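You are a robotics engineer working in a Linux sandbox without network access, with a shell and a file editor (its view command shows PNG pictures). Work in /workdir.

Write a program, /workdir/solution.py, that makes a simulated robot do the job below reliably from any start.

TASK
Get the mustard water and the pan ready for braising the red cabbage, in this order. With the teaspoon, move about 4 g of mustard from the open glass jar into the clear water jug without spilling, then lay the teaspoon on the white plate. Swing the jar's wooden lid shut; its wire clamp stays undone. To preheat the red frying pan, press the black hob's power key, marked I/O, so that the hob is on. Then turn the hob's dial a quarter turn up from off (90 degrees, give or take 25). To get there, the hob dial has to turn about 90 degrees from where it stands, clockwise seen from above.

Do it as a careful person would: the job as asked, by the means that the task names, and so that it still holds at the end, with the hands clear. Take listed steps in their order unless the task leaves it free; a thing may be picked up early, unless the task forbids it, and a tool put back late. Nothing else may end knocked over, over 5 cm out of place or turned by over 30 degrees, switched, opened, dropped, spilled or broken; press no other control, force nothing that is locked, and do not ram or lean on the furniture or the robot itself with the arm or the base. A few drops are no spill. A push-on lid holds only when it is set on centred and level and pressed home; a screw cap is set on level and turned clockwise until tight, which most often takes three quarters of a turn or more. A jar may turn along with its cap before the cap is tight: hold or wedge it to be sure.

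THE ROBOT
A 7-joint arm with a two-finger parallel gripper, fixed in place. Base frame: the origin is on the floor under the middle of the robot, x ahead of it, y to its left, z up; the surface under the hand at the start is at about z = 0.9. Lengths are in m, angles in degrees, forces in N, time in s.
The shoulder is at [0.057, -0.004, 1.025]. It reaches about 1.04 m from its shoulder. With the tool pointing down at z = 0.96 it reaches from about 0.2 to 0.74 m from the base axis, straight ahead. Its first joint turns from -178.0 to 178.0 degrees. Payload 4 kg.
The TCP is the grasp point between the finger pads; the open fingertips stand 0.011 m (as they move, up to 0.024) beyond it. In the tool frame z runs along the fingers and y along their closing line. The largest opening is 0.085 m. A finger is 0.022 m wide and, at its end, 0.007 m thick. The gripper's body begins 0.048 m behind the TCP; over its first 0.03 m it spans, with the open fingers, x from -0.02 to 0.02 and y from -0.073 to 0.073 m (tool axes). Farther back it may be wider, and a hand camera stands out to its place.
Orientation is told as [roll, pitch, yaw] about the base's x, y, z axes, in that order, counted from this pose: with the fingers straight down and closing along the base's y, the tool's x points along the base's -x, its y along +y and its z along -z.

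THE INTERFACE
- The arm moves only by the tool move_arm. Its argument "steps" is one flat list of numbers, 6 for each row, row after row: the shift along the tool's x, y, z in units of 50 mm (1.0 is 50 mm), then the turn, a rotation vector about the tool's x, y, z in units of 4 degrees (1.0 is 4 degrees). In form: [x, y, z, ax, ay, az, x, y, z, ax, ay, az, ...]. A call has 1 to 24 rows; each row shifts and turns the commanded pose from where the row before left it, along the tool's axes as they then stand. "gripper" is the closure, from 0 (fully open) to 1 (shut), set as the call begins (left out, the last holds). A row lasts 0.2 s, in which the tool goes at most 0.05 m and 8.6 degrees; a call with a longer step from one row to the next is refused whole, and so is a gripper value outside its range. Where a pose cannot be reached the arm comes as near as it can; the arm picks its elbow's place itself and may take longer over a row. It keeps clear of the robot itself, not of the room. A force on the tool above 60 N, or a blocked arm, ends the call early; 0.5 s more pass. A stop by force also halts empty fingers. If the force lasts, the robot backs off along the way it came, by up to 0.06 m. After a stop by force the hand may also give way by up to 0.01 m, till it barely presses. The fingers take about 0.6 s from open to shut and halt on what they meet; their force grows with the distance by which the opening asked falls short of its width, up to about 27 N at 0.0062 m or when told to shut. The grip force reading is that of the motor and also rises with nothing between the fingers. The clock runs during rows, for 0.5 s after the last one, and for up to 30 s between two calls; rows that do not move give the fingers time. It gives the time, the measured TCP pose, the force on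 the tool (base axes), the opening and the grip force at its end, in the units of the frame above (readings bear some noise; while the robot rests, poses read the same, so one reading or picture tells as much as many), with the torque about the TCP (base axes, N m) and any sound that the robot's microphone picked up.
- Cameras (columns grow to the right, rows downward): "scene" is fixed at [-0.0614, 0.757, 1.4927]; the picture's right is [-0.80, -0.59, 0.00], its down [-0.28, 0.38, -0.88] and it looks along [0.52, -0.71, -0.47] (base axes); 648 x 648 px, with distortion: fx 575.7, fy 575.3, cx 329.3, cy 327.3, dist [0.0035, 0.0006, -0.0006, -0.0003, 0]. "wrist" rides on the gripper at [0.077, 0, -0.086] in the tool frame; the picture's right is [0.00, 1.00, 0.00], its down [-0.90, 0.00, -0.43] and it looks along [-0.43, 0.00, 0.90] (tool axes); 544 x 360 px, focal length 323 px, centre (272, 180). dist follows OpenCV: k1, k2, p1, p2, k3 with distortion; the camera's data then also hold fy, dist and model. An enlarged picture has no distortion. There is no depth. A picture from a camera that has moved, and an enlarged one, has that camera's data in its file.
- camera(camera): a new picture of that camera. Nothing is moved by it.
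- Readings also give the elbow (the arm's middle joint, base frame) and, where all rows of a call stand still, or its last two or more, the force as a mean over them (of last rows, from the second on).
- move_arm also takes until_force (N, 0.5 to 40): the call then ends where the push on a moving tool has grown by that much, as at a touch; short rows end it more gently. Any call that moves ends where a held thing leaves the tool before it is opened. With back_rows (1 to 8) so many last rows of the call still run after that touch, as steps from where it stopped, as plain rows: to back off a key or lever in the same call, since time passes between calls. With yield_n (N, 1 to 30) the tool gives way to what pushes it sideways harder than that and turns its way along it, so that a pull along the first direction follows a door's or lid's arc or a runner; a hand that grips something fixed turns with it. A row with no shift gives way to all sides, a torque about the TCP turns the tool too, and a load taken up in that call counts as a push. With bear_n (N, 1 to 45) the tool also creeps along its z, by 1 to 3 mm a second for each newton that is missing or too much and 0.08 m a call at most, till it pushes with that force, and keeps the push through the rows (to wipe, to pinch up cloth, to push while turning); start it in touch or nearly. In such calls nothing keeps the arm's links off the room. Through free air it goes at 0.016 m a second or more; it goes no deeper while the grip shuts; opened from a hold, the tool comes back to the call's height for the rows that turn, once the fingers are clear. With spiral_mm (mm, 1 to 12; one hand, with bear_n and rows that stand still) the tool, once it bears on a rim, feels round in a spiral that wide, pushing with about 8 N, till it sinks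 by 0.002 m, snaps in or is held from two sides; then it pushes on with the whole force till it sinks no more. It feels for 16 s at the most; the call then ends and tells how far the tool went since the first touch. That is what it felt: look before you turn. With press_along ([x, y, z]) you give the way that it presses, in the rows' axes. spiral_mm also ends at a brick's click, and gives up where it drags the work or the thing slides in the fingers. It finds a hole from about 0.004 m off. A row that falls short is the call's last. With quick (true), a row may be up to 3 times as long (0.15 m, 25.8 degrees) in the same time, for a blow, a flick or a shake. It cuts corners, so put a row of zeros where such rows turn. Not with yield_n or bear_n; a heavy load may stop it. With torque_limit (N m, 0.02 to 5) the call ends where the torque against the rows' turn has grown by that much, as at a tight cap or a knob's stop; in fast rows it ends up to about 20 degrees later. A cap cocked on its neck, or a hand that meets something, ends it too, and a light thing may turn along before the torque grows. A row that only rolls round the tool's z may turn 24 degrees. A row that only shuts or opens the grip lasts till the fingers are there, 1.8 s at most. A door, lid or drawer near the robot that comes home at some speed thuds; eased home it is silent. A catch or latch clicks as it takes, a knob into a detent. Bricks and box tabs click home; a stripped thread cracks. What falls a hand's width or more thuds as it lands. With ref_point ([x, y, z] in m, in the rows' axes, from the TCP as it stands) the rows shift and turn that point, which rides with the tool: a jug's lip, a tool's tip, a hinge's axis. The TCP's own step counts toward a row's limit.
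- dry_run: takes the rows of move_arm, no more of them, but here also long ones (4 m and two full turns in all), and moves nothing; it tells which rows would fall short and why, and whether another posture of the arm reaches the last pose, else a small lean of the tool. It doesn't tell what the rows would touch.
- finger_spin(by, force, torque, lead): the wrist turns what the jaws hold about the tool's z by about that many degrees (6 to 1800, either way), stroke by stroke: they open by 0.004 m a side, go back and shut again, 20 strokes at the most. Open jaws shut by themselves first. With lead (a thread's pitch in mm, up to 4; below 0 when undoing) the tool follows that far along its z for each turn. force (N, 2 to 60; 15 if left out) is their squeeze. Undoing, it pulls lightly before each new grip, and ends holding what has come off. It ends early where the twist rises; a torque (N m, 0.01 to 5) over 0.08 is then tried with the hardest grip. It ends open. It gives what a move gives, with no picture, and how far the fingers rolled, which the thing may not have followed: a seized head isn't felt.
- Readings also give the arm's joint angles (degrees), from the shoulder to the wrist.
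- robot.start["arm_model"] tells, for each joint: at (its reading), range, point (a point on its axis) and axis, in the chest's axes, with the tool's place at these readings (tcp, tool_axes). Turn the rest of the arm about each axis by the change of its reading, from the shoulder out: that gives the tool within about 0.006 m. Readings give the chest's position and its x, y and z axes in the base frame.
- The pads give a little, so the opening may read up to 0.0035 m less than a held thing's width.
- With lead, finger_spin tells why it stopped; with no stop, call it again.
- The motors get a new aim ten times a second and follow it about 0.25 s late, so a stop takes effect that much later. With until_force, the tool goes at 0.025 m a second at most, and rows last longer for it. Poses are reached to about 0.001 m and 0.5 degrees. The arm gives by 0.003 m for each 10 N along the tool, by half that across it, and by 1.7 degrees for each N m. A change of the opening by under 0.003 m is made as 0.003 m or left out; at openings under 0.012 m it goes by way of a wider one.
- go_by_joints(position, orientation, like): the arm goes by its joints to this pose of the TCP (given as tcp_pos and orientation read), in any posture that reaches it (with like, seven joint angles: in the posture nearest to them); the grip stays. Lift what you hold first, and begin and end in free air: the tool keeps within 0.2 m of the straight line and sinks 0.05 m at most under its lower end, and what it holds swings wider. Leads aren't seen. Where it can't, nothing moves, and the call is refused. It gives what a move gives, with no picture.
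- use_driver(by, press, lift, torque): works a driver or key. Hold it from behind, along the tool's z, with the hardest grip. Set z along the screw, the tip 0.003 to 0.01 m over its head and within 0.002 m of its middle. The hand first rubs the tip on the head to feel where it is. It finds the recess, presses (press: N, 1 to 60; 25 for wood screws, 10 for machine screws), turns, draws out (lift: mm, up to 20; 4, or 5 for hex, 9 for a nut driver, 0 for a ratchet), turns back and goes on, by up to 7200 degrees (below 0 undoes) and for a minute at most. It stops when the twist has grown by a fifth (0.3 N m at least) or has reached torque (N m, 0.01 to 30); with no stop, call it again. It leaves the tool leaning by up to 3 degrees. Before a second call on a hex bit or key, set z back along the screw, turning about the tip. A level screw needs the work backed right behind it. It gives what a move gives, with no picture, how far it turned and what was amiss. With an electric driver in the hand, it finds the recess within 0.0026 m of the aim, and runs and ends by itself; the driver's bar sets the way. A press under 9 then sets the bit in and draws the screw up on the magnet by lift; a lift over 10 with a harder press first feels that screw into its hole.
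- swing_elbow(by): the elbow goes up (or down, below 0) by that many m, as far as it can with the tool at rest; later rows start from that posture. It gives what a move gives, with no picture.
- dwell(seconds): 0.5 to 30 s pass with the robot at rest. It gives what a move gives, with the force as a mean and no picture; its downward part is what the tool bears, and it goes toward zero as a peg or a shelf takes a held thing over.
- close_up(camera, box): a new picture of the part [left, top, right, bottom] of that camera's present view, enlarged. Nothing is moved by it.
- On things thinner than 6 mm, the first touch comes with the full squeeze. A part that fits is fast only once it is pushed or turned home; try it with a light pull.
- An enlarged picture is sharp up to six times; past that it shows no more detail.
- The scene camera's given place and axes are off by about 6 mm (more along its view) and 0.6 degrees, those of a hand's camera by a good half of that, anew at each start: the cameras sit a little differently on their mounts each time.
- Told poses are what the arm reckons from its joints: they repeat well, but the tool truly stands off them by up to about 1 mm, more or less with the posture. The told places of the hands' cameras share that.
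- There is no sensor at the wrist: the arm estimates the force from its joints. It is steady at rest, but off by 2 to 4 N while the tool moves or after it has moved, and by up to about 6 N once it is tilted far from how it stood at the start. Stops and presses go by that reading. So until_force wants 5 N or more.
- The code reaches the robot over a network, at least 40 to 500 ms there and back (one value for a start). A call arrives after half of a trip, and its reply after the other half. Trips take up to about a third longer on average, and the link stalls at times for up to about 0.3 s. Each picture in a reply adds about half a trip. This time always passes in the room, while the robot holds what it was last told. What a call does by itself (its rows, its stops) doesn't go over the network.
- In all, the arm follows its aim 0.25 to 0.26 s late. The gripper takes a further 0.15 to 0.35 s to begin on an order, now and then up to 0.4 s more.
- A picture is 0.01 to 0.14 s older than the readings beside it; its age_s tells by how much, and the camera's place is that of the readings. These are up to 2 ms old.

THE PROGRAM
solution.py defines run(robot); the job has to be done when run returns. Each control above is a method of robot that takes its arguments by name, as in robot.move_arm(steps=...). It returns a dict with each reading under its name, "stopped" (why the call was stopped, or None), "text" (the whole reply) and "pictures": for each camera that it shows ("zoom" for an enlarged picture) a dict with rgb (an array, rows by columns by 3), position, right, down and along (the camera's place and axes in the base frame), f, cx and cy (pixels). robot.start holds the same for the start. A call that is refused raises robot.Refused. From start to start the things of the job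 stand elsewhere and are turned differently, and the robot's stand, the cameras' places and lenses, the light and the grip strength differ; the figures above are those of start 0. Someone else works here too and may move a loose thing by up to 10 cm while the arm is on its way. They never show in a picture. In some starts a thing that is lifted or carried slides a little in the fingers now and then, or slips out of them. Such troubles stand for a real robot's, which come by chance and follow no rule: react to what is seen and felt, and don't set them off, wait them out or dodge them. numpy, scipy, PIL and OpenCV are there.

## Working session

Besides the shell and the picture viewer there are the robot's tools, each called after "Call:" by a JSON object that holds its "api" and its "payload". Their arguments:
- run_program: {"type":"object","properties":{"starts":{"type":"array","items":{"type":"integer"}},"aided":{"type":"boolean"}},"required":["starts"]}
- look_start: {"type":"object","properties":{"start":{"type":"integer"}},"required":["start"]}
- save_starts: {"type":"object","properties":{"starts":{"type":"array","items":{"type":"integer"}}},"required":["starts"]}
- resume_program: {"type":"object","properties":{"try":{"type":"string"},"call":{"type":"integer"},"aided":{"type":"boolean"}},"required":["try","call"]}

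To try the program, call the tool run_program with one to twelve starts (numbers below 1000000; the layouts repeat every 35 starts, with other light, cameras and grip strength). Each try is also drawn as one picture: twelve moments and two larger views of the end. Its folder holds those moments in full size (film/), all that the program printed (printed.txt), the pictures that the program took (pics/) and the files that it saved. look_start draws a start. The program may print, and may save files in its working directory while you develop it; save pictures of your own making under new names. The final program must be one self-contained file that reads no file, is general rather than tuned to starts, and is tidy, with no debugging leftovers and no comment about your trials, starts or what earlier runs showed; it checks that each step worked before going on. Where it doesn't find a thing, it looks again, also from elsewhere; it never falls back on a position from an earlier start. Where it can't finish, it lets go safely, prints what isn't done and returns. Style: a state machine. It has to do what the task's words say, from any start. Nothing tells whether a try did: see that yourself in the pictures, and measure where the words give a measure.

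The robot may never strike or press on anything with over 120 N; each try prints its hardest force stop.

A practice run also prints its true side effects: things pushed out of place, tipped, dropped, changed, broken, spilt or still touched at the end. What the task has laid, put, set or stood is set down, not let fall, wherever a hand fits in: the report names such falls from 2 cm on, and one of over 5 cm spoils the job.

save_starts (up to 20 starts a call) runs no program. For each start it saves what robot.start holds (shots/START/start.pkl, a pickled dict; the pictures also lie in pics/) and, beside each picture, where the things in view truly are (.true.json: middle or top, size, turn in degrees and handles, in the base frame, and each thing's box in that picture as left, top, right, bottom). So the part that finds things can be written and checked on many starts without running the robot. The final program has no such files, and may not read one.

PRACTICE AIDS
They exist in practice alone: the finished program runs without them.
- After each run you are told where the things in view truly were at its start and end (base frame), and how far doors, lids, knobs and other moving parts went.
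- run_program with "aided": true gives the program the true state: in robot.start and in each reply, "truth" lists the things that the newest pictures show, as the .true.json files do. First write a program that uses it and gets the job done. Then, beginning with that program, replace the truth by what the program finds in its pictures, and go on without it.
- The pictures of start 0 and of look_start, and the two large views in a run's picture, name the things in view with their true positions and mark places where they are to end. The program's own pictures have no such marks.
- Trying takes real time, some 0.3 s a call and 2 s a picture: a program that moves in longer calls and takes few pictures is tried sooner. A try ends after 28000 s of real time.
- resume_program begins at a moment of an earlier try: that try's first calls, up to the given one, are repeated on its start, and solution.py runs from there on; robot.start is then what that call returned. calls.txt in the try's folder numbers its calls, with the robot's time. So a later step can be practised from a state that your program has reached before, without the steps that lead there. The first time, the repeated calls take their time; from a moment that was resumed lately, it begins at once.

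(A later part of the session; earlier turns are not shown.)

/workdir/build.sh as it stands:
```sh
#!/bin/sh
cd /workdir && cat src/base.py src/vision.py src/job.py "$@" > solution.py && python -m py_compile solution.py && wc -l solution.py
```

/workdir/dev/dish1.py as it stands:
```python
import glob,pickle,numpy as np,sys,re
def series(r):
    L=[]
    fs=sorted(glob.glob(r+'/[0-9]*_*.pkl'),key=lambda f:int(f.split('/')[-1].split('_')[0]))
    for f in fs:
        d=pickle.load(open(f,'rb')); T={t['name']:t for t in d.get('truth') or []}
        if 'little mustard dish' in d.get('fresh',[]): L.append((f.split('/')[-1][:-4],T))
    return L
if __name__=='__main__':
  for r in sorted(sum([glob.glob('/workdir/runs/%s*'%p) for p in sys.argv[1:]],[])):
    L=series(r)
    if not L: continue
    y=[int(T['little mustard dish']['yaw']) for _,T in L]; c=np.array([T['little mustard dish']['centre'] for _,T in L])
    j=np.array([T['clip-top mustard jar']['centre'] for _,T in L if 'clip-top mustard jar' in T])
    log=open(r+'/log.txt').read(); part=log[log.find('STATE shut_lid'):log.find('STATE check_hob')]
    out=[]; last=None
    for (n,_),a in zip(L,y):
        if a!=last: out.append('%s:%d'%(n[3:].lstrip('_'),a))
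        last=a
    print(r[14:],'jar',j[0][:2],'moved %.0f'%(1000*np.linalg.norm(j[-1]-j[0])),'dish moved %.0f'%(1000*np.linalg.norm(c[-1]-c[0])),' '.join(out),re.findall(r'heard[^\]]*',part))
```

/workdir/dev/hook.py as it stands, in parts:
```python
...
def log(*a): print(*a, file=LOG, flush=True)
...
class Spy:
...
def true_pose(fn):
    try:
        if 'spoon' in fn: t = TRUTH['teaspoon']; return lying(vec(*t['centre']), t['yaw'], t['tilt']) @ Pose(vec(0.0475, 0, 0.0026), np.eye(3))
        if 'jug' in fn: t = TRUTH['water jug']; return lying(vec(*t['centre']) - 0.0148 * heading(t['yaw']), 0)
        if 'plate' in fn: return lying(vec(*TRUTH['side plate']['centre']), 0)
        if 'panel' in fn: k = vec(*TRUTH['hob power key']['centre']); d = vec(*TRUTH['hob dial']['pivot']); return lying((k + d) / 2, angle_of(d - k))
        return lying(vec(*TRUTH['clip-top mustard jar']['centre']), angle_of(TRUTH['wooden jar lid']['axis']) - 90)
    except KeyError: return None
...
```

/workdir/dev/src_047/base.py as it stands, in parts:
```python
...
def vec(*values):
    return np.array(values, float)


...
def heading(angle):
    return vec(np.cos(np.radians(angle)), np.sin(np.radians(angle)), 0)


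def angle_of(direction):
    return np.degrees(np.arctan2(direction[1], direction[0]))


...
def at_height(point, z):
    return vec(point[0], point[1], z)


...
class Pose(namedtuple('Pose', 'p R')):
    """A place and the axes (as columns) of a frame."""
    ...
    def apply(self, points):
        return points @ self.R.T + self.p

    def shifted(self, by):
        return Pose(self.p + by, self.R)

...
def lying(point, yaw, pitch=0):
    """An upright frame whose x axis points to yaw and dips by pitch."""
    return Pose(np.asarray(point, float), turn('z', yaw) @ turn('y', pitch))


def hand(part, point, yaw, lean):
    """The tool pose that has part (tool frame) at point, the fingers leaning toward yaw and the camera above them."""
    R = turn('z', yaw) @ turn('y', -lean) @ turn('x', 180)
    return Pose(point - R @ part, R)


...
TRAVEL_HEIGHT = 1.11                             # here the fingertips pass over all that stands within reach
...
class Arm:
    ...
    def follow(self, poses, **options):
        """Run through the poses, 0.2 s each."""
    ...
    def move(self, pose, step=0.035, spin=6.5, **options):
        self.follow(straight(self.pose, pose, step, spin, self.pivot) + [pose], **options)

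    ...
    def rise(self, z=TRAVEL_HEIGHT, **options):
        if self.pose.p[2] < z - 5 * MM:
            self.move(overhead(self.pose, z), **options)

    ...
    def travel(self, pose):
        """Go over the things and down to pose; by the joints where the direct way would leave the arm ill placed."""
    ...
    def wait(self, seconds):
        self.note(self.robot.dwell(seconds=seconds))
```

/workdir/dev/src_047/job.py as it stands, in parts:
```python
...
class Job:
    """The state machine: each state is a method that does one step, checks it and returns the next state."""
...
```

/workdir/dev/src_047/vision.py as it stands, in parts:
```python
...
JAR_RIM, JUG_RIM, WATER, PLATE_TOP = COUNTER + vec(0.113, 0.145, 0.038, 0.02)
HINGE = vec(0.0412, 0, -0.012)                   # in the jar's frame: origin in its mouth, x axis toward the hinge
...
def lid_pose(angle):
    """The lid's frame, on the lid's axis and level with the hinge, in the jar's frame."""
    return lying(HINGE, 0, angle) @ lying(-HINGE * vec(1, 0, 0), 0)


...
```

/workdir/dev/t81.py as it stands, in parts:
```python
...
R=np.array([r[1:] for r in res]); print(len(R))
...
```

View /workdir/view/a.png

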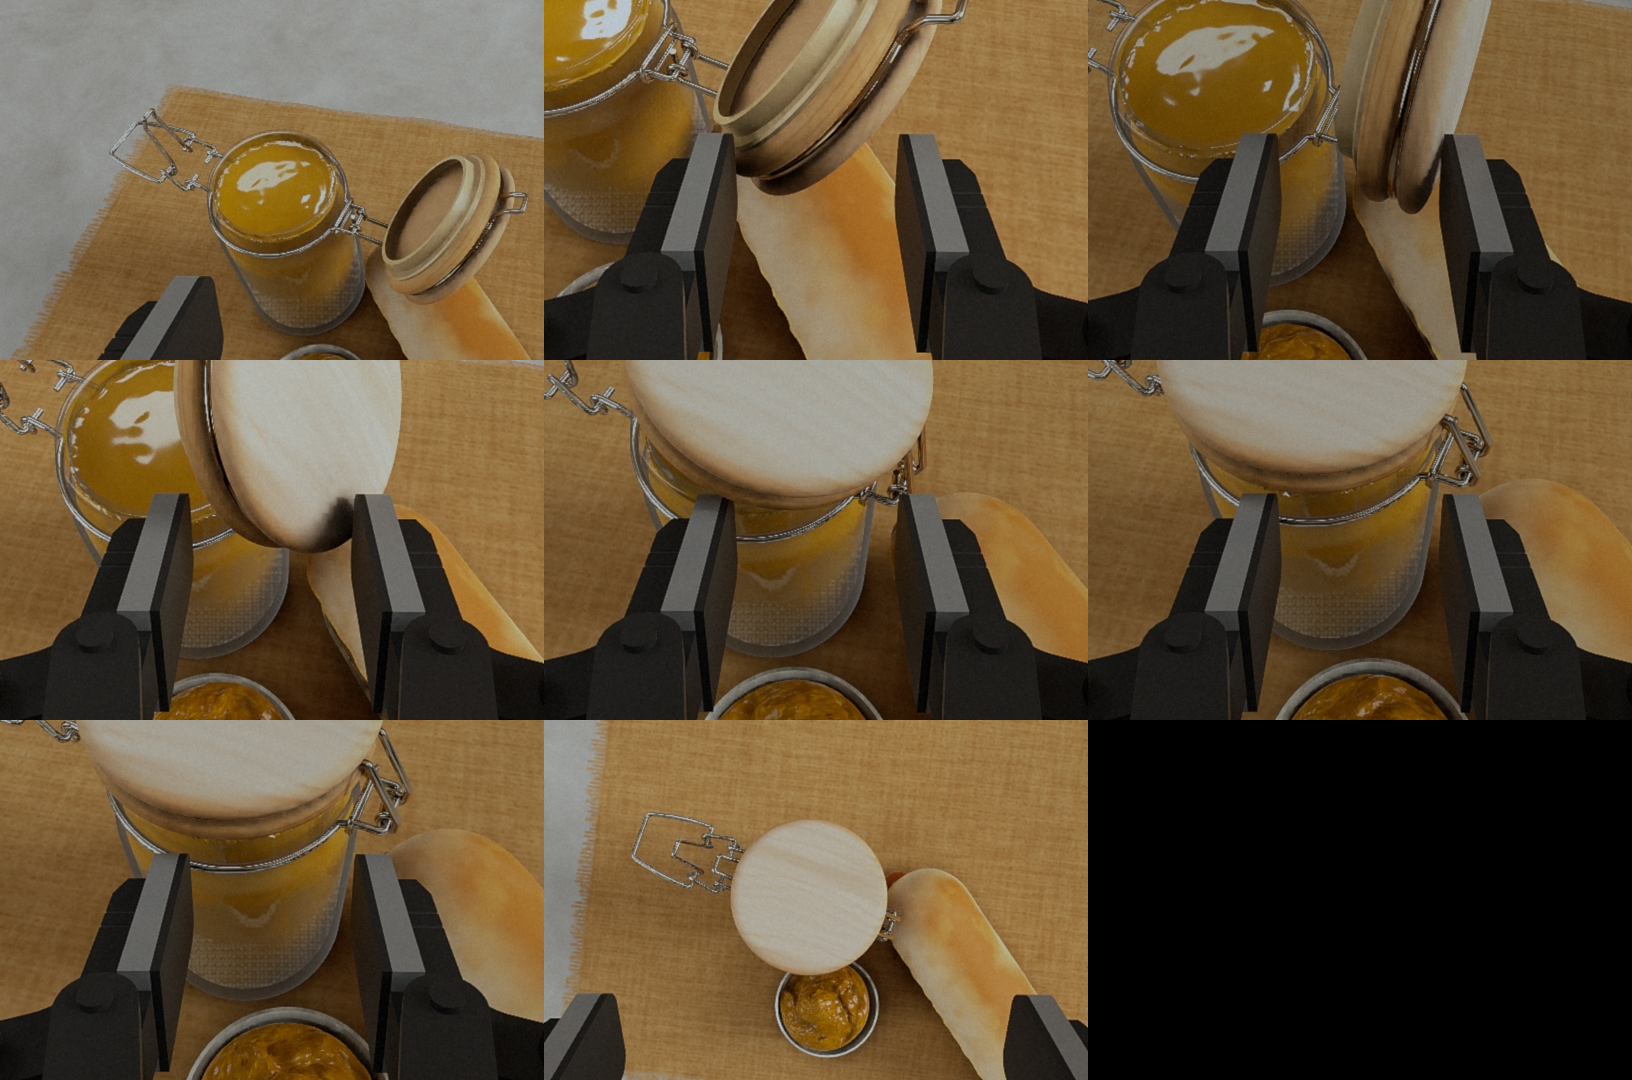

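```bash
cd /workdir && python3 dev/dish1.py 038 039 040 041 042 043 044 045 2>&1 | cut -c1-260
```

```text
039_start26 jar [0.65  0.351] moved 0 dish moved 0 cand:-92 []
039_start436 jar [0.65  0.351] moved 0 dish moved 0 cand:-92 []
039_start62 jar [0.7   0.301] moved 0 dish moved 0 cand:-92 []
040_start22 jar [0.7   0.301] moved 0 dish moved 7 look_around:-92 scoop:-93 check_lid:-77 ["heard: thud'"]
040_start26 jar [0.65  0.351] moved 0 dish moved 3 look_around:-92 scoop:-94 check_lid:19 ["heard: thud'"]
040_start27 jar [0.7   0.301] moved 0 dish moved 1 look_around:-92 check_lid:-97 ["heard: thud'"]
041_start26 jar [0.65  0.351] moved 0 dish moved 52 look_around:-92 take_spoon:21 take_spoon:109 take_spoon:118 turn_spoon:-30 take_spoon:-121 take_spoon:-102 take_spoon:149 take_spoon:-81 take_spoon:-75 take_spoon:102 take_spoon:100 reach_jar:84 reach_jar:-55
041_start27 jar [0.7   0.301] moved 0 dish moved 0 look_around:-92 scoop:-93 check_lid:-97 ["heard: thud'"]
041_start61 jar [0.65  0.351] moved 0 dish moved 0 look_around:-92 []
041_start97 jar [0.7   0.301] moved 0 dish moved 1 look_around:-92 scoop:-93 carry:-95 check_lid:-99 ["heard: thud'"]
043_start61 jar [0.65  0.351] moved 0 dish moved 4 look_around:-92 check_lid:-136 ["heard: thud'"]
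043_start709 jar [0.65  0.351] moved 1 dish moved 1 look_around:-92 scoop:-93 check_lid:-101 ["heard: thud'"]
043_start712 jar [0.65  0.151] moved 0 dish moved 17 look_around:-92 scoop:-93 scoop:-95 check_lid:37 ["heard: thud'"]
043_start717 jar [0.65  0.351] moved 0 dish moved 10 look_around:-92 check_lid:140 ["heard: thud'"]
043_start720 jar [0.7   0.301] moved 0 dish moved 1 look_around:-92 check_lid:-97 ["heard: thud'"]
043_start721 jar [0.7   0.301] moved 0 dish moved 1 look_around:-92 scoop:-93 carry:-95 check_lid:-102 ["heard: thud'"]
043_start723 jar [0.65  0.251] moved 0 dish moved 12 look_around:-92 scoop:-93 check_lid:62 ["heard: thud'"]
043_start728 jar [0.65  0.401] moved 0 dish moved 0 look_around:-92 check_lid:-95 ["heard: thud'"]
044_start712 jar [0.65  0.151] moved 0 dish moved 0 look_around:-92 scoop:-93 scoop:-95 scoop:-97 check_lid:-101 ["heard: thud'"]
044_start735 jar [0.65  0.351] moved 1 dish moved 5 look_around:-92 scoop:-93 check_lid:168 ["heard: thud'"]
044_start736 jar [0.65  0.351] moved 0 dish moved 1 look_around:-92 scoop:-93 check_lid:-99 ["heard: thud'"]
044_start738 jar [0.65  0.351] moved 0 dish moved 8 look_around:-92 check_lid:-132 ["heard: thud'"]
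044_start739 jar [0.65  0.401] moved 0 dish moved 10 look_around:-92 check_lid:154 ["heard: thud'"]
044_start740 jar [0.7   0.351] moved 0 dish moved 4 look_around:-92 scoop:-93 check_lid:-122 ["heard: thud'"]
044_start741 jar [0.65  0.401] moved 0 dish moved 0 look_around:-92 check_lid:-96 ["heard: thud'"]
044_start742 jar [0.65  0.351] moved 0 dish moved 11 look_around:-92 check_lid:-129 ["heard: thud'"]
044_start743 jar [0.65  0.401] moved 0 dish moved 0 look_around:-92 check_lid:-97 ["heard: thud'"]
044_start745 jar [0.65  0.351] moved 0 dish moved 1 look_around:-92 scoop:-93 carry:-95 check_lid:-102 ["heard: thud'"]
044_start746 jar [0.7   0.301] moved 0 dish moved 1 look_around:-92 scoop:-93 pour:-95 check_lid:-100 ["heard: thud'"]
044_start748 jar [0.7   0.451] moved 0 dish moved 0 look_around:-92 check_lid:-95 ["heard: thud'"]
045_start712 jar [0.65  0.151] moved 0 dish moved 1 look_around:-92 check_lid:-98 ["heard: thud'"]
045_start735 jar [0.65  0.351] moved 0 dish moved 7 look_around:-92 scoop:-94 check_lid:-4 ["heard: thud'"]
045_start749 jar [0.65  0.351] moved 0 dish moved 7 look_around:-92 scoop:-93 check_lid:30 ["heard: thud'"]
045_start750 jar [0.65  0.301] moved 0 dish moved 0 look_around:-92 check_lid:-95 ["heard: thud'"]
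045_start751 jar [0.65  0.351] moved 0 dish moved 14 look_around:-92 carry:-91 check_lid:-6 ["heard: thud'"]
045_start753 jar [0.65  0.351] moved 0 dish moved 0 look_around:-92 check_lid:-95 ["heard: thud'"]
045_start754 jar [0.65  0.351] moved 0 dish moved 0 look_around:-92 check_lid:-95 ["heard: thud'"]
045_start757 jar [0.7   0.301] moved 0 dish moved 13 look_around:-92 scoop:-93 check_lid:-147 ["heard: thud'"]
045_start759 jar [0.65  0.351] moved 0 dish moved 14 look_around:-92 scoop:149 scoop:88 scoop:-5 scoop:-111 carry:87 carry:-16 pour:45 ["heard: thud'"]
045_start760 jar [0.65  0.401] moved 0 dish moved 1 look_around:-92 scoop:-93 check_lid:-97 ["heard: thud'"]
045_start762 jar [0.7   0.301] moved 0 dish moved 0 look_around:-92 scoop:-94 check_lid:-99 ["heard: thud'"]
045_start764 jar [0.65  0.351] moved 0 dish moved 1 look_around:-92 scoop:-93 check_lid:-97 ["heard: thud'"]
```

```bash
cd /workdir && cat > dev/x_ease0.py <<'E'

MOUNT = Pose(vec(0.0796881, 0.0006916, -0.0911218), np.array([[-0.0012643, -0.9044035, -0.4266763], [0.9999857, 0.0010734, -0.0052384], [0.0051956, -0.4266769, 0.9043892]]))
def peek(job, tag, cam='wrist'):
    r = job.arm.robot.camera(camera=cam)
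    lid = TRUTH.get('wooden jar lid'); c = vec(*lid['centre']) - vec(*lid['pivot']); x = heading(angle_of(lid['axis']) - 90)
    d = TRUTH.get('little mustard dish', {})
    log('PEEK', tag, 't %.1f' % r['t'], 'lid %.0f' % (np.degrees(np.arctan2(c[2], -c @ x)) - 26.7), 'fresh' if 'wooden jar lid' in DEV['fresh'] else 'old', 'dish', d.get('yaw'), d.get('centre'), 'fresh' if 'little mustard dish' in DEV['fresh'] else 'old', 'jar', TRUTH['clip-top mustard jar']['centre'], TRUTH['clip-top mustard jar']['yaw'])
def setup(robot):
    job = Job(Spy(robot)); arm, scene = job.arm, job.scene
    scene.mount, scene.tint = MOUNT, vec(141, 142, 138)
    scene.places.update(jar=lying(vec(0.6504, 0.3508, JAR_RIM), -75.5), jug=lying(vec(0.335, 0.080, JUG_RIM), 0), hob=lying(vec(0.587, -0.24, 0.952), -90))
    return job, arm, scene
def behind(jar, side, angle):
    point = (jar @ lid_pose(angle)).apply(HINGE * vec(1, 0, 0) + vec(-0.05, 0, 0.038))
    return hand(vec(0, 0, 0.018), point, jar.yaw + 140 * side, 50)
E
cat > dev/x_e1.py <<'E'
def run(robot):
    job, arm, scene = setup(robot); jar = scene.places['jar']; side = 1
    outside = behind(jar, side, 142).shifted(0.04 * jar.R[:, 0])
    arm.travel(Pose(at_height(outside.p, TRAVEL_HEIGHT), outside.R))
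    arm.move(outside, step=0.02, gripper=1.0)
    arm.move(behind(jar, side, 142), step=0.01)
    peek(job, 142)
    arm.follow([behind(jar, side, angle) for angle in range(140, 109, -2)])
    for k in range(10):
        peek(job, 110); arm.wait(1.5)
    arm.follow([behind(jar, side, angle) for angle in range(108, 89, -2)])
    for k in range(3):
        peek(job, 90); arm.wait(1.5)
    for a in (80, 70, 60, 55, 50, 45, 40, 35):
        arm.move(behind(jar, side, a), step=0.002); peek(job, a)
    for k in range(4):
        arm.wait(1.5); peek(job, 'end')
E
./build.sh dev/hook.py dev/x_ease0.py dev/x_e1.py
```

```text
1668 solution.py
```

Call:
{"api": "resume_program", "payload": {"try": "045_start735", "call": 95, "aided": true}}

```text
start 735: the program crashed; ended at 243 s after 6 calls; force stops 0; side effects: none; picture: runs/067_start735/film.png
truly, at the start (base frame, m): teaspoon middle [0.26, 0.294, 0.907], turned -101.0 degrees; clip-top mustard jar middle [0.65, 0.351, 0.957], turned -76.0 degrees; water jug middle [0.329, 0.067, 0.972], turned -115.0 degrees; side plate middle [0.344, -0.195, 0.91], turned 3.0 degrees; wooden jar lid middle [0.67, 0.272, 1.022], turned to 125.0 degrees (shut 0.0, open 125.0); hob power key middle [0.587, -0.145, 0.952], slid to -0.0 (shut 0.0, open 0.002); hob dial middle [0.587, -0.335, 0.965], turned to 0.0 degrees (shut 0.0, open 235.0); wire clamp lever middle [0.637, 0.401, 1.017], turned to 155.0 degrees (shut 0.0, open 155.0); wire clamp loop middle [0.634, 0.413, 1.006], turned to 235.0 degrees (shut 0.0, open 235.0); wire clamp bow middle [0.63, 0.427, 1.007], slid to -0.0 (shut 0.0, open 0.009); heap of mustard middle [0.595, 0.294, 0.927]; little mustard dish middle [0.595, 0.293, 0.918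], turned -92.0 degrees; frankfurter sausage middle [0.65, 0.247, 0.927]; hot dog bun middle [0.656, 0.24, 0.931]; burlap cloth middle [0.664, 0.329, 0.901], its own corners [[0.467, 0.436, 0.901], [0.617, 0.109, 0.901], [0.862, 0.222, 0.901], [0.715, 0.55, 0.901]], 100% lying open
truly, at the end (base frame, m): teaspoon middle [0.345, -0.196, 0.913], turned 60.0 degrees; clip-top mustard jar middle [0.65, 0.351, 0.957], turned -76.0 degrees; water jug middle [0.329, 0.067, 0.972], turned -115.0 degrees; side plate middle [0.344, -0.195, 0.91], turned 3.0 degrees; wooden jar lid middle [0.67, 0.272, 1.022], turned to 125.0 degrees (shut 0.0, open 125.0); hob power key middle [0.587, -0.145, 0.952], slid to -0.0 (shut 0.0, open 0.002); hob dial middle [0.587, -0.335, 0.965], turned to 0.0 degrees (shut 0.0, open 235.0); hot dog bun middle [0.656, 0.24, 0.931]; frankfurter sausage middle [0.65, 0.247, 0.927]; heap of mustard middle [0.595, 0.294, 0.927]; little mustard dish middle [0.595, 0.293, 0.918], turned -94.0 degrees; burlap cloth middle [0.664, 0.329, 0.901], its own corners [[0.467, 0.436, 0.901], [0.617, 0.109, 0.901], [0.862, 0.222, 0.901], [0.715, 0.55, 0.901]], 100% lying open; wire clamp lever middle [0.637, 0.401, 1.017], turned to 154.5 degrees (shut 0.0, open 155.0); wire clamp loop middle [0.634, 0.413, 1.006], turned to 235.0 degrees (shut 0.0, open 235.0); wire clamp bow middle [0.63, 0.427, 1.007], slid to -0.0 (shut 0.0, open 0.009); silicone turner middle [0.647, -0.015, 0.908], turned 180.0 degrees
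truly, parts that move: wooden jar lid turns from 0 (shut) to 125 (open) degrees: 125 at the start, 125 to 125 on the way, 125 at the end; hob power key slides from 0 (shut) to 2 (open) mm: -0 at the start, -0 to -0 on the way, -0 at the end; hob dial turns from 0 (shut) to 235 (open) degrees: 0 at the start, 0 to 0 on the way, 0 at the end; wire clamp lever turns from 0 (shut) to 155 (open) degrees: 155 at the start, 154.5 to 155 on the way, 154.5 at the end; wire clamp loop turns from 0 (shut) to 235 (open) degrees: 235 at the start, 235 to 235 on the way, 235 at the end; wire clamp bow slides from 0 (shut) to 9 (open) mm: -0 at the start, -0 to -0 on the way, -0 at the end
Traceback (most recent call last):
  File "solution.py", line 1658, in run
    peek(job, 142)
    ~~~~^^^^^^^^^^
  File "solution.py", line 1643, in peek
    log('PEEK', tag, 't %.1f' % r['t'], 'lid %.0f' % (np.degrees(np.arctan2(c[2], -c @ x)) - 26.7), 'fresh' if 'wooden jar lid' in DEV['fresh'] else 'old', 'dish', d.get('yaw'), d.get('centre'), 'fresh' if 'little mustard dish' in DEV['fresh'] else 'old', 'jar', TRUTH['clip-top mustard jar']['centre'], TRUTH['clip-top mustard jar']['yaw'])
                                ~^^^^^
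KeyError: 't'
```

```bash
cd /workdir && cp final_047.py solution.py; grep -a "PEEK\|heard" $(ls -d runs/* | tail -1)/log.txt
```

```text
(no output)
```

```bash
cd /workdir && sed -i "s/'t %.1f' % r\['t'\]/'t %.1f' % DEV['t']/; s/cam='wrist'/cam='scene'/" dev/x_ease0.py && ./build.sh dev/hook.py dev/x_ease0.py dev/x_e1.py
```

```text
1668 solution.py
```

Call:
{"api": "resume_program", "payload": {"try": "045_start735", "call": 95, "aided": true}}

```text
start 735: the program ran to its end; ended at 314 s after 58 calls; force stops 0; side effects: none; picture: runs/068_start735/film.png
truly, at the start (base frame, m): teaspoon middle [0.26, 0.294, 0.907], turned -101.0 degrees; clip-top mustard jar middle [0.65, 0.351, 0.957], turned -76.0 degrees; water jug middle [0.329, 0.067, 0.972], turned -115.0 degrees; side plate middle [0.344, -0.195, 0.91], turned 3.0 degrees; wooden jar lid middle [0.67, 0.272, 1.022], turned to 125.0 degrees (shut 0.0, open 125.0); hob power key middle [0.587, -0.145, 0.952], slid to -0.0 (shut 0.0, open 0.002); hob dial middle [0.587, -0.335, 0.965], turned to 0.0 degrees (shut 0.0, open 235.0); wire clamp lever middle [0.637, 0.401, 1.017], turned to 155.0 degrees (shut 0.0, open 155.0); wire clamp loop middle [0.634, 0.413, 1.006], turned to 235.0 degrees (shut 0.0, open 235.0); wire clamp bow middle [0.63, 0.427, 1.007], slid to -0.0 (shut 0.0, open 0.009); heap of mustard middle [0.595, 0.294, 0.927]; little mustard dish middle [0.595, 0.293, 0.918], turned -92.0 degrees; frankfurter sausage middle [0.65, 0.247, 0.927]; hot dog bun middle [0.656, 0.24, 0.931]; burlap cloth middle [0.664, 0.329, 0.901], its own corners [[0.467, 0.436, 0.901], [0.617, 0.109, 0.901], [0.862, 0.222, 0.901], [0.715, 0.55, 0.901]], 100% lying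 open
truly, at the end (base frame, m): teaspoon middle [0.345, -0.196, 0.913], turned 60.0 degrees; clip-top mustard jar middle [0.65, 0.351, 0.957], turned -76.0 degrees; water jug middle [0.329, 0.067, 0.972], turned -115.0 degrees; side plate middle [0.344, -0.195, 0.91], turned 3.0 degrees; wooden jar lid middle [0.65, 0.35, 1.022], turned to -0.0 degrees (shut 0.0, open 125.0); hob power key middle [0.587, -0.145, 0.952], slid to -0.0 (shut 0.0, open 0.002); hob dial middle [0.587, -0.335, 0.965], turned to 0.0 degrees (shut 0.0, open 235.0); wire clamp lever middle [0.637, 0.402, 1.016], turned to 150.2 degrees (shut 0.0, open 155.0); wire clamp loop middle [0.634, 0.413, 1.004], turned to 235.0 degrees (shut 0.0, open 235.0); wire clamp bow middle [0.631, 0.427, 1.004], slid to -0.0 (shut 0.0, open 0.009); heap of mustard middle [0.595, 0.293, 0.927]; hot dog bun middle [0.656, 0.24, 0.931]; frankfurter sausage middle [0.65, 0.247, 0.927]; little mustard dish middle [0.595, 0.293, 0.918], turned -100.0 degrees; burlap cloth middle [0.664, 0.329, 0.901], its own corners [[0.467, 0.436, 0.901], [0.617, 0.109, 0.901], [0.862, 0.222, 0.901], [0.715, 0.55, 0.901]], 100% lying open; silicone turner middle [0.647, -0.015, 0.908], turned 180.0 degrees
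truly, parts that move: wooden jar lid turns from 0 (shut) to 125 (open) degrees: 125 at the start, -0 to 125 on the way, -0 at the end; hob power key slides from 0 (shut) to 2 (open) mm: -0 at the start, -0 to -0 on the way, -0 at the end; hob dial turns from 0 (shut) to 235 (open) degrees: 0 at the start, 0 to 0 on the way, 0 at the end; wire clamp lever turns from 0 (shut) to 155 (open) degrees: 155 at the start, 150.2 to 155 on the way, 150.2 at the end; wire clamp loop turns from 0 (shut) to 235 (open) degrees: 235 at the start, 235 to 235 on the way, 235 at the end; wire clamp bow slides from 0 (shut) to 9 (open) mm: -0 at the start, -0 to -0 on the way, -0 at the end
```

```bash
cd /workdir && cp final_047.py solution.py; grep -a "PEEK\|heard" $(ls -d runs/* | tail -1)/log.txt
```

```text
PEEK 142 t 242.3 lid 126 fresh dish -94.0 [0.595, 0.293, 0.918] fresh jar [0.65, 0.351, 0.957] -76.0
PEEK 110 t 246.7 lid 107 fresh dish -96.0 [0.595, 0.293, 0.918] fresh jar [0.65, 0.351, 0.957] -76.0
PEEK 110 t 249.5 lid 107 fresh dish -96.0 [0.595, 0.293, 0.918] fresh jar [0.65, 0.351, 0.957] -76.0
PEEK 110 t 252.2 lid 107 fresh dish -96.0 [0.595, 0.293, 0.918] fresh jar [0.65, 0.351, 0.957] -76.0
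PEEK 110 t 255.0 lid 107 fresh dish -96.0 [0.595, 0.293, 0.918] fresh jar [0.65, 0.351, 0.957] -76.0
PEEK 110 t 257.7 lid 107 fresh dish -96.0 [0.595, 0.293, 0.918] fresh jar [0.65, 0.351, 0.957] -76.0
PEEK 110 t 260.5 lid 107 fresh dish -96.0 [0.595, 0.293, 0.918] fresh jar [0.65, 0.351, 0.957] -76.0
PEEK 110 t 263.2 lid 107 fresh dish -96.0 [0.595, 0.293, 0.918] fresh jar [0.65, 0.351, 0.957] -76.0
PEEK 110 t 266.0 lid 107 fresh dish -96.0 [0.595, 0.293, 0.918] fresh jar [0.65, 0.351, 0.957] -76.0
PEEK 110 t 268.7 lid 107 fresh dish -96.0 [0.595, 0.293, 0.918] fresh jar [0.65, 0.351, 0.957] -76.0
PEEK 110 t 271.4 lid 107 fresh dish -96.0 [0.595, 0.293, 0.918] fresh jar [0.65, 0.351, 0.957] -76.0
PEEK 90 t 277.0 lid 88 fresh dish -96.0 [0.595, 0.293, 0.918] fresh jar [0.65, 0.351, 0.957] -76.0
PEEK 90 t 279.7 lid 88 fresh dish -96.0 [0.595, 0.293, 0.918] fresh jar [0.65, 0.351, 0.957] -76.0
PEEK 90 t 282.4 lid 88 fresh dish -96.0 [0.595, 0.293, 0.918] fresh jar [0.65, 0.351, 0.957] -76.0
PEEK 80 t 287.4 lid 81 fresh dish -98.0 [0.595, 0.293, 0.918] fresh jar [0.65, 0.351, 0.957] -76.0
PEEK 70 t 290.1 lid 71 fresh dish -98.0 [0.595, 0.293, 0.918] fresh jar [0.65, 0.351, 0.957] -76.0
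PEEK 60 t 292.8 lid 62 fresh dish -98.0 [0.595, 0.293, 0.918] fresh jar [0.65, 0.351, 0.957] -76.0
PEEK 55 t 294.8 lid 59 fresh dish -98.0 [0.595, 0.293, 0.918] fresh jar [0.65, 0.351, 0.957] -76.0
PEEK 50 t 296.8 lid 51 fresh dish -98.0 [0.595, 0.293, 0.918] fresh jar [0.65, 0.351, 0.957] -76.0
    move t 298.8 [0.6527, 0.3073, 1.0757] q [7, 29, -4, 81, -52, 47, 83] w 0.0 F [-3.3, 0.8, -1.9]  ['heard: thud']
PEEK 45 t 298.8 lid 1 fresh dish -100.0 [0.595, 0.293, 0.918] fresh jar [0.65, 0.351, 0.957] -76.0
PEEK 40 t 300.9 lid 1 fresh dish -100.0 [0.595, 0.293, 0.918] fresh jar [0.65, 0.351, 0.957] -76.0
PEEK 35 t 302.9 lid 1 fresh dish -100.0 [0.595, 0.293, 0.918] fresh jar [0.65, 0.351, 0.957] -76.0
PEEK end t 305.7 lid 1 fresh dish -100.0 [0.595, 0.293, 0.918] fresh jar [0.65, 0.351, 0.957] -76.0
PEEK end t 308.4 lid 1 fresh dish -100.0 [0.595, 0.293, 0.918] fresh jar [0.65, 0.351, 0.957] -76.0
PEEK end t 311.1 lid 1 fresh dish -100.0 [0.595, 0.293, 0.918] fresh jar [0.65, 0.351, 0.957] -76.0
PEEK end t 313.9 lid 1 fresh dish -100.0 [0.595, 0.293, 0.918] fresh jar [0.65, 0.351, 0.957] -76.0
```

```bash
cd /workdir && cat > dev/x_l0.py <<'E'

def peek(job, tag, cam='scene'):
    r = job.arm.robot.camera(camera=cam)
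    lid = TRUTH.get('wooden jar lid'); c = vec(*lid['centre']) - vec(*lid['pivot']); x = heading(angle_of(lid['axis']) - 90)
    d = TRUTH.get('little mustard dish', {})
    log('PEEK', tag, 't %.1f' % DEV['t'], 'lid %.0f' % (np.degrees(np.arctan2(c[2], -c @ x)) - 26.7), 'fresh' if 'wooden jar lid' in DEV['fresh'] else 'old', 'dish', d.get('yaw'), d.get('centre'), 'fresh' if 'little mustard dish' in DEV['fresh'] else 'old', 'jar', TRUTH['clip-top mustard jar']['centre'], TRUTH['clip-top mustard jar']['yaw'])
def setup(robot):
    job = Job(Spy(robot)); arm, scene = job.arm, job.scene
    return job, arm, scene
def true_jar():
    jar = true_pose('jar'); return lying(at_height(jar.p, JAR_RIM), jar.yaw)
def behind(jar, side, angle):
    point = (jar @ lid_pose(angle)).apply(HINGE * vec(1, 0, 0) + vec(-0.05, 0, 0.038))
    return hand(vec(0, 0, 0.018), point, jar.yaw + 140 * side, 50)
E
cat > dev/x_l1.py <<'E'
def run(robot):
    job, arm, scene = setup(robot); jar = true_jar(); side = 1
    outside = behind(jar, side, 142).shifted(0.04 * jar.R[:, 0])
    arm.travel(Pose(at_height(outside.p, TRAVEL_HEIGHT), outside.R))
    peek(job, 'before'); jar = true_jar()
    arm.move(behind(jar, side, 142).shifted(0.04 * jar.R[:, 0]), step=0.02, gripper=1.0)
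    arm.move(behind(jar, side, 136), step=0.01)
    arm.follow([behind(jar, side, angle) for angle in np.linspace(135, 38, 72)])
    arm.rise(gripper=0.0)
    arm.wait(3); peek(job, 'end')
E
./build.sh dev/hook.py dev/x_l0.py dev/x_l1.py
```

```text
1660 solution.py
```

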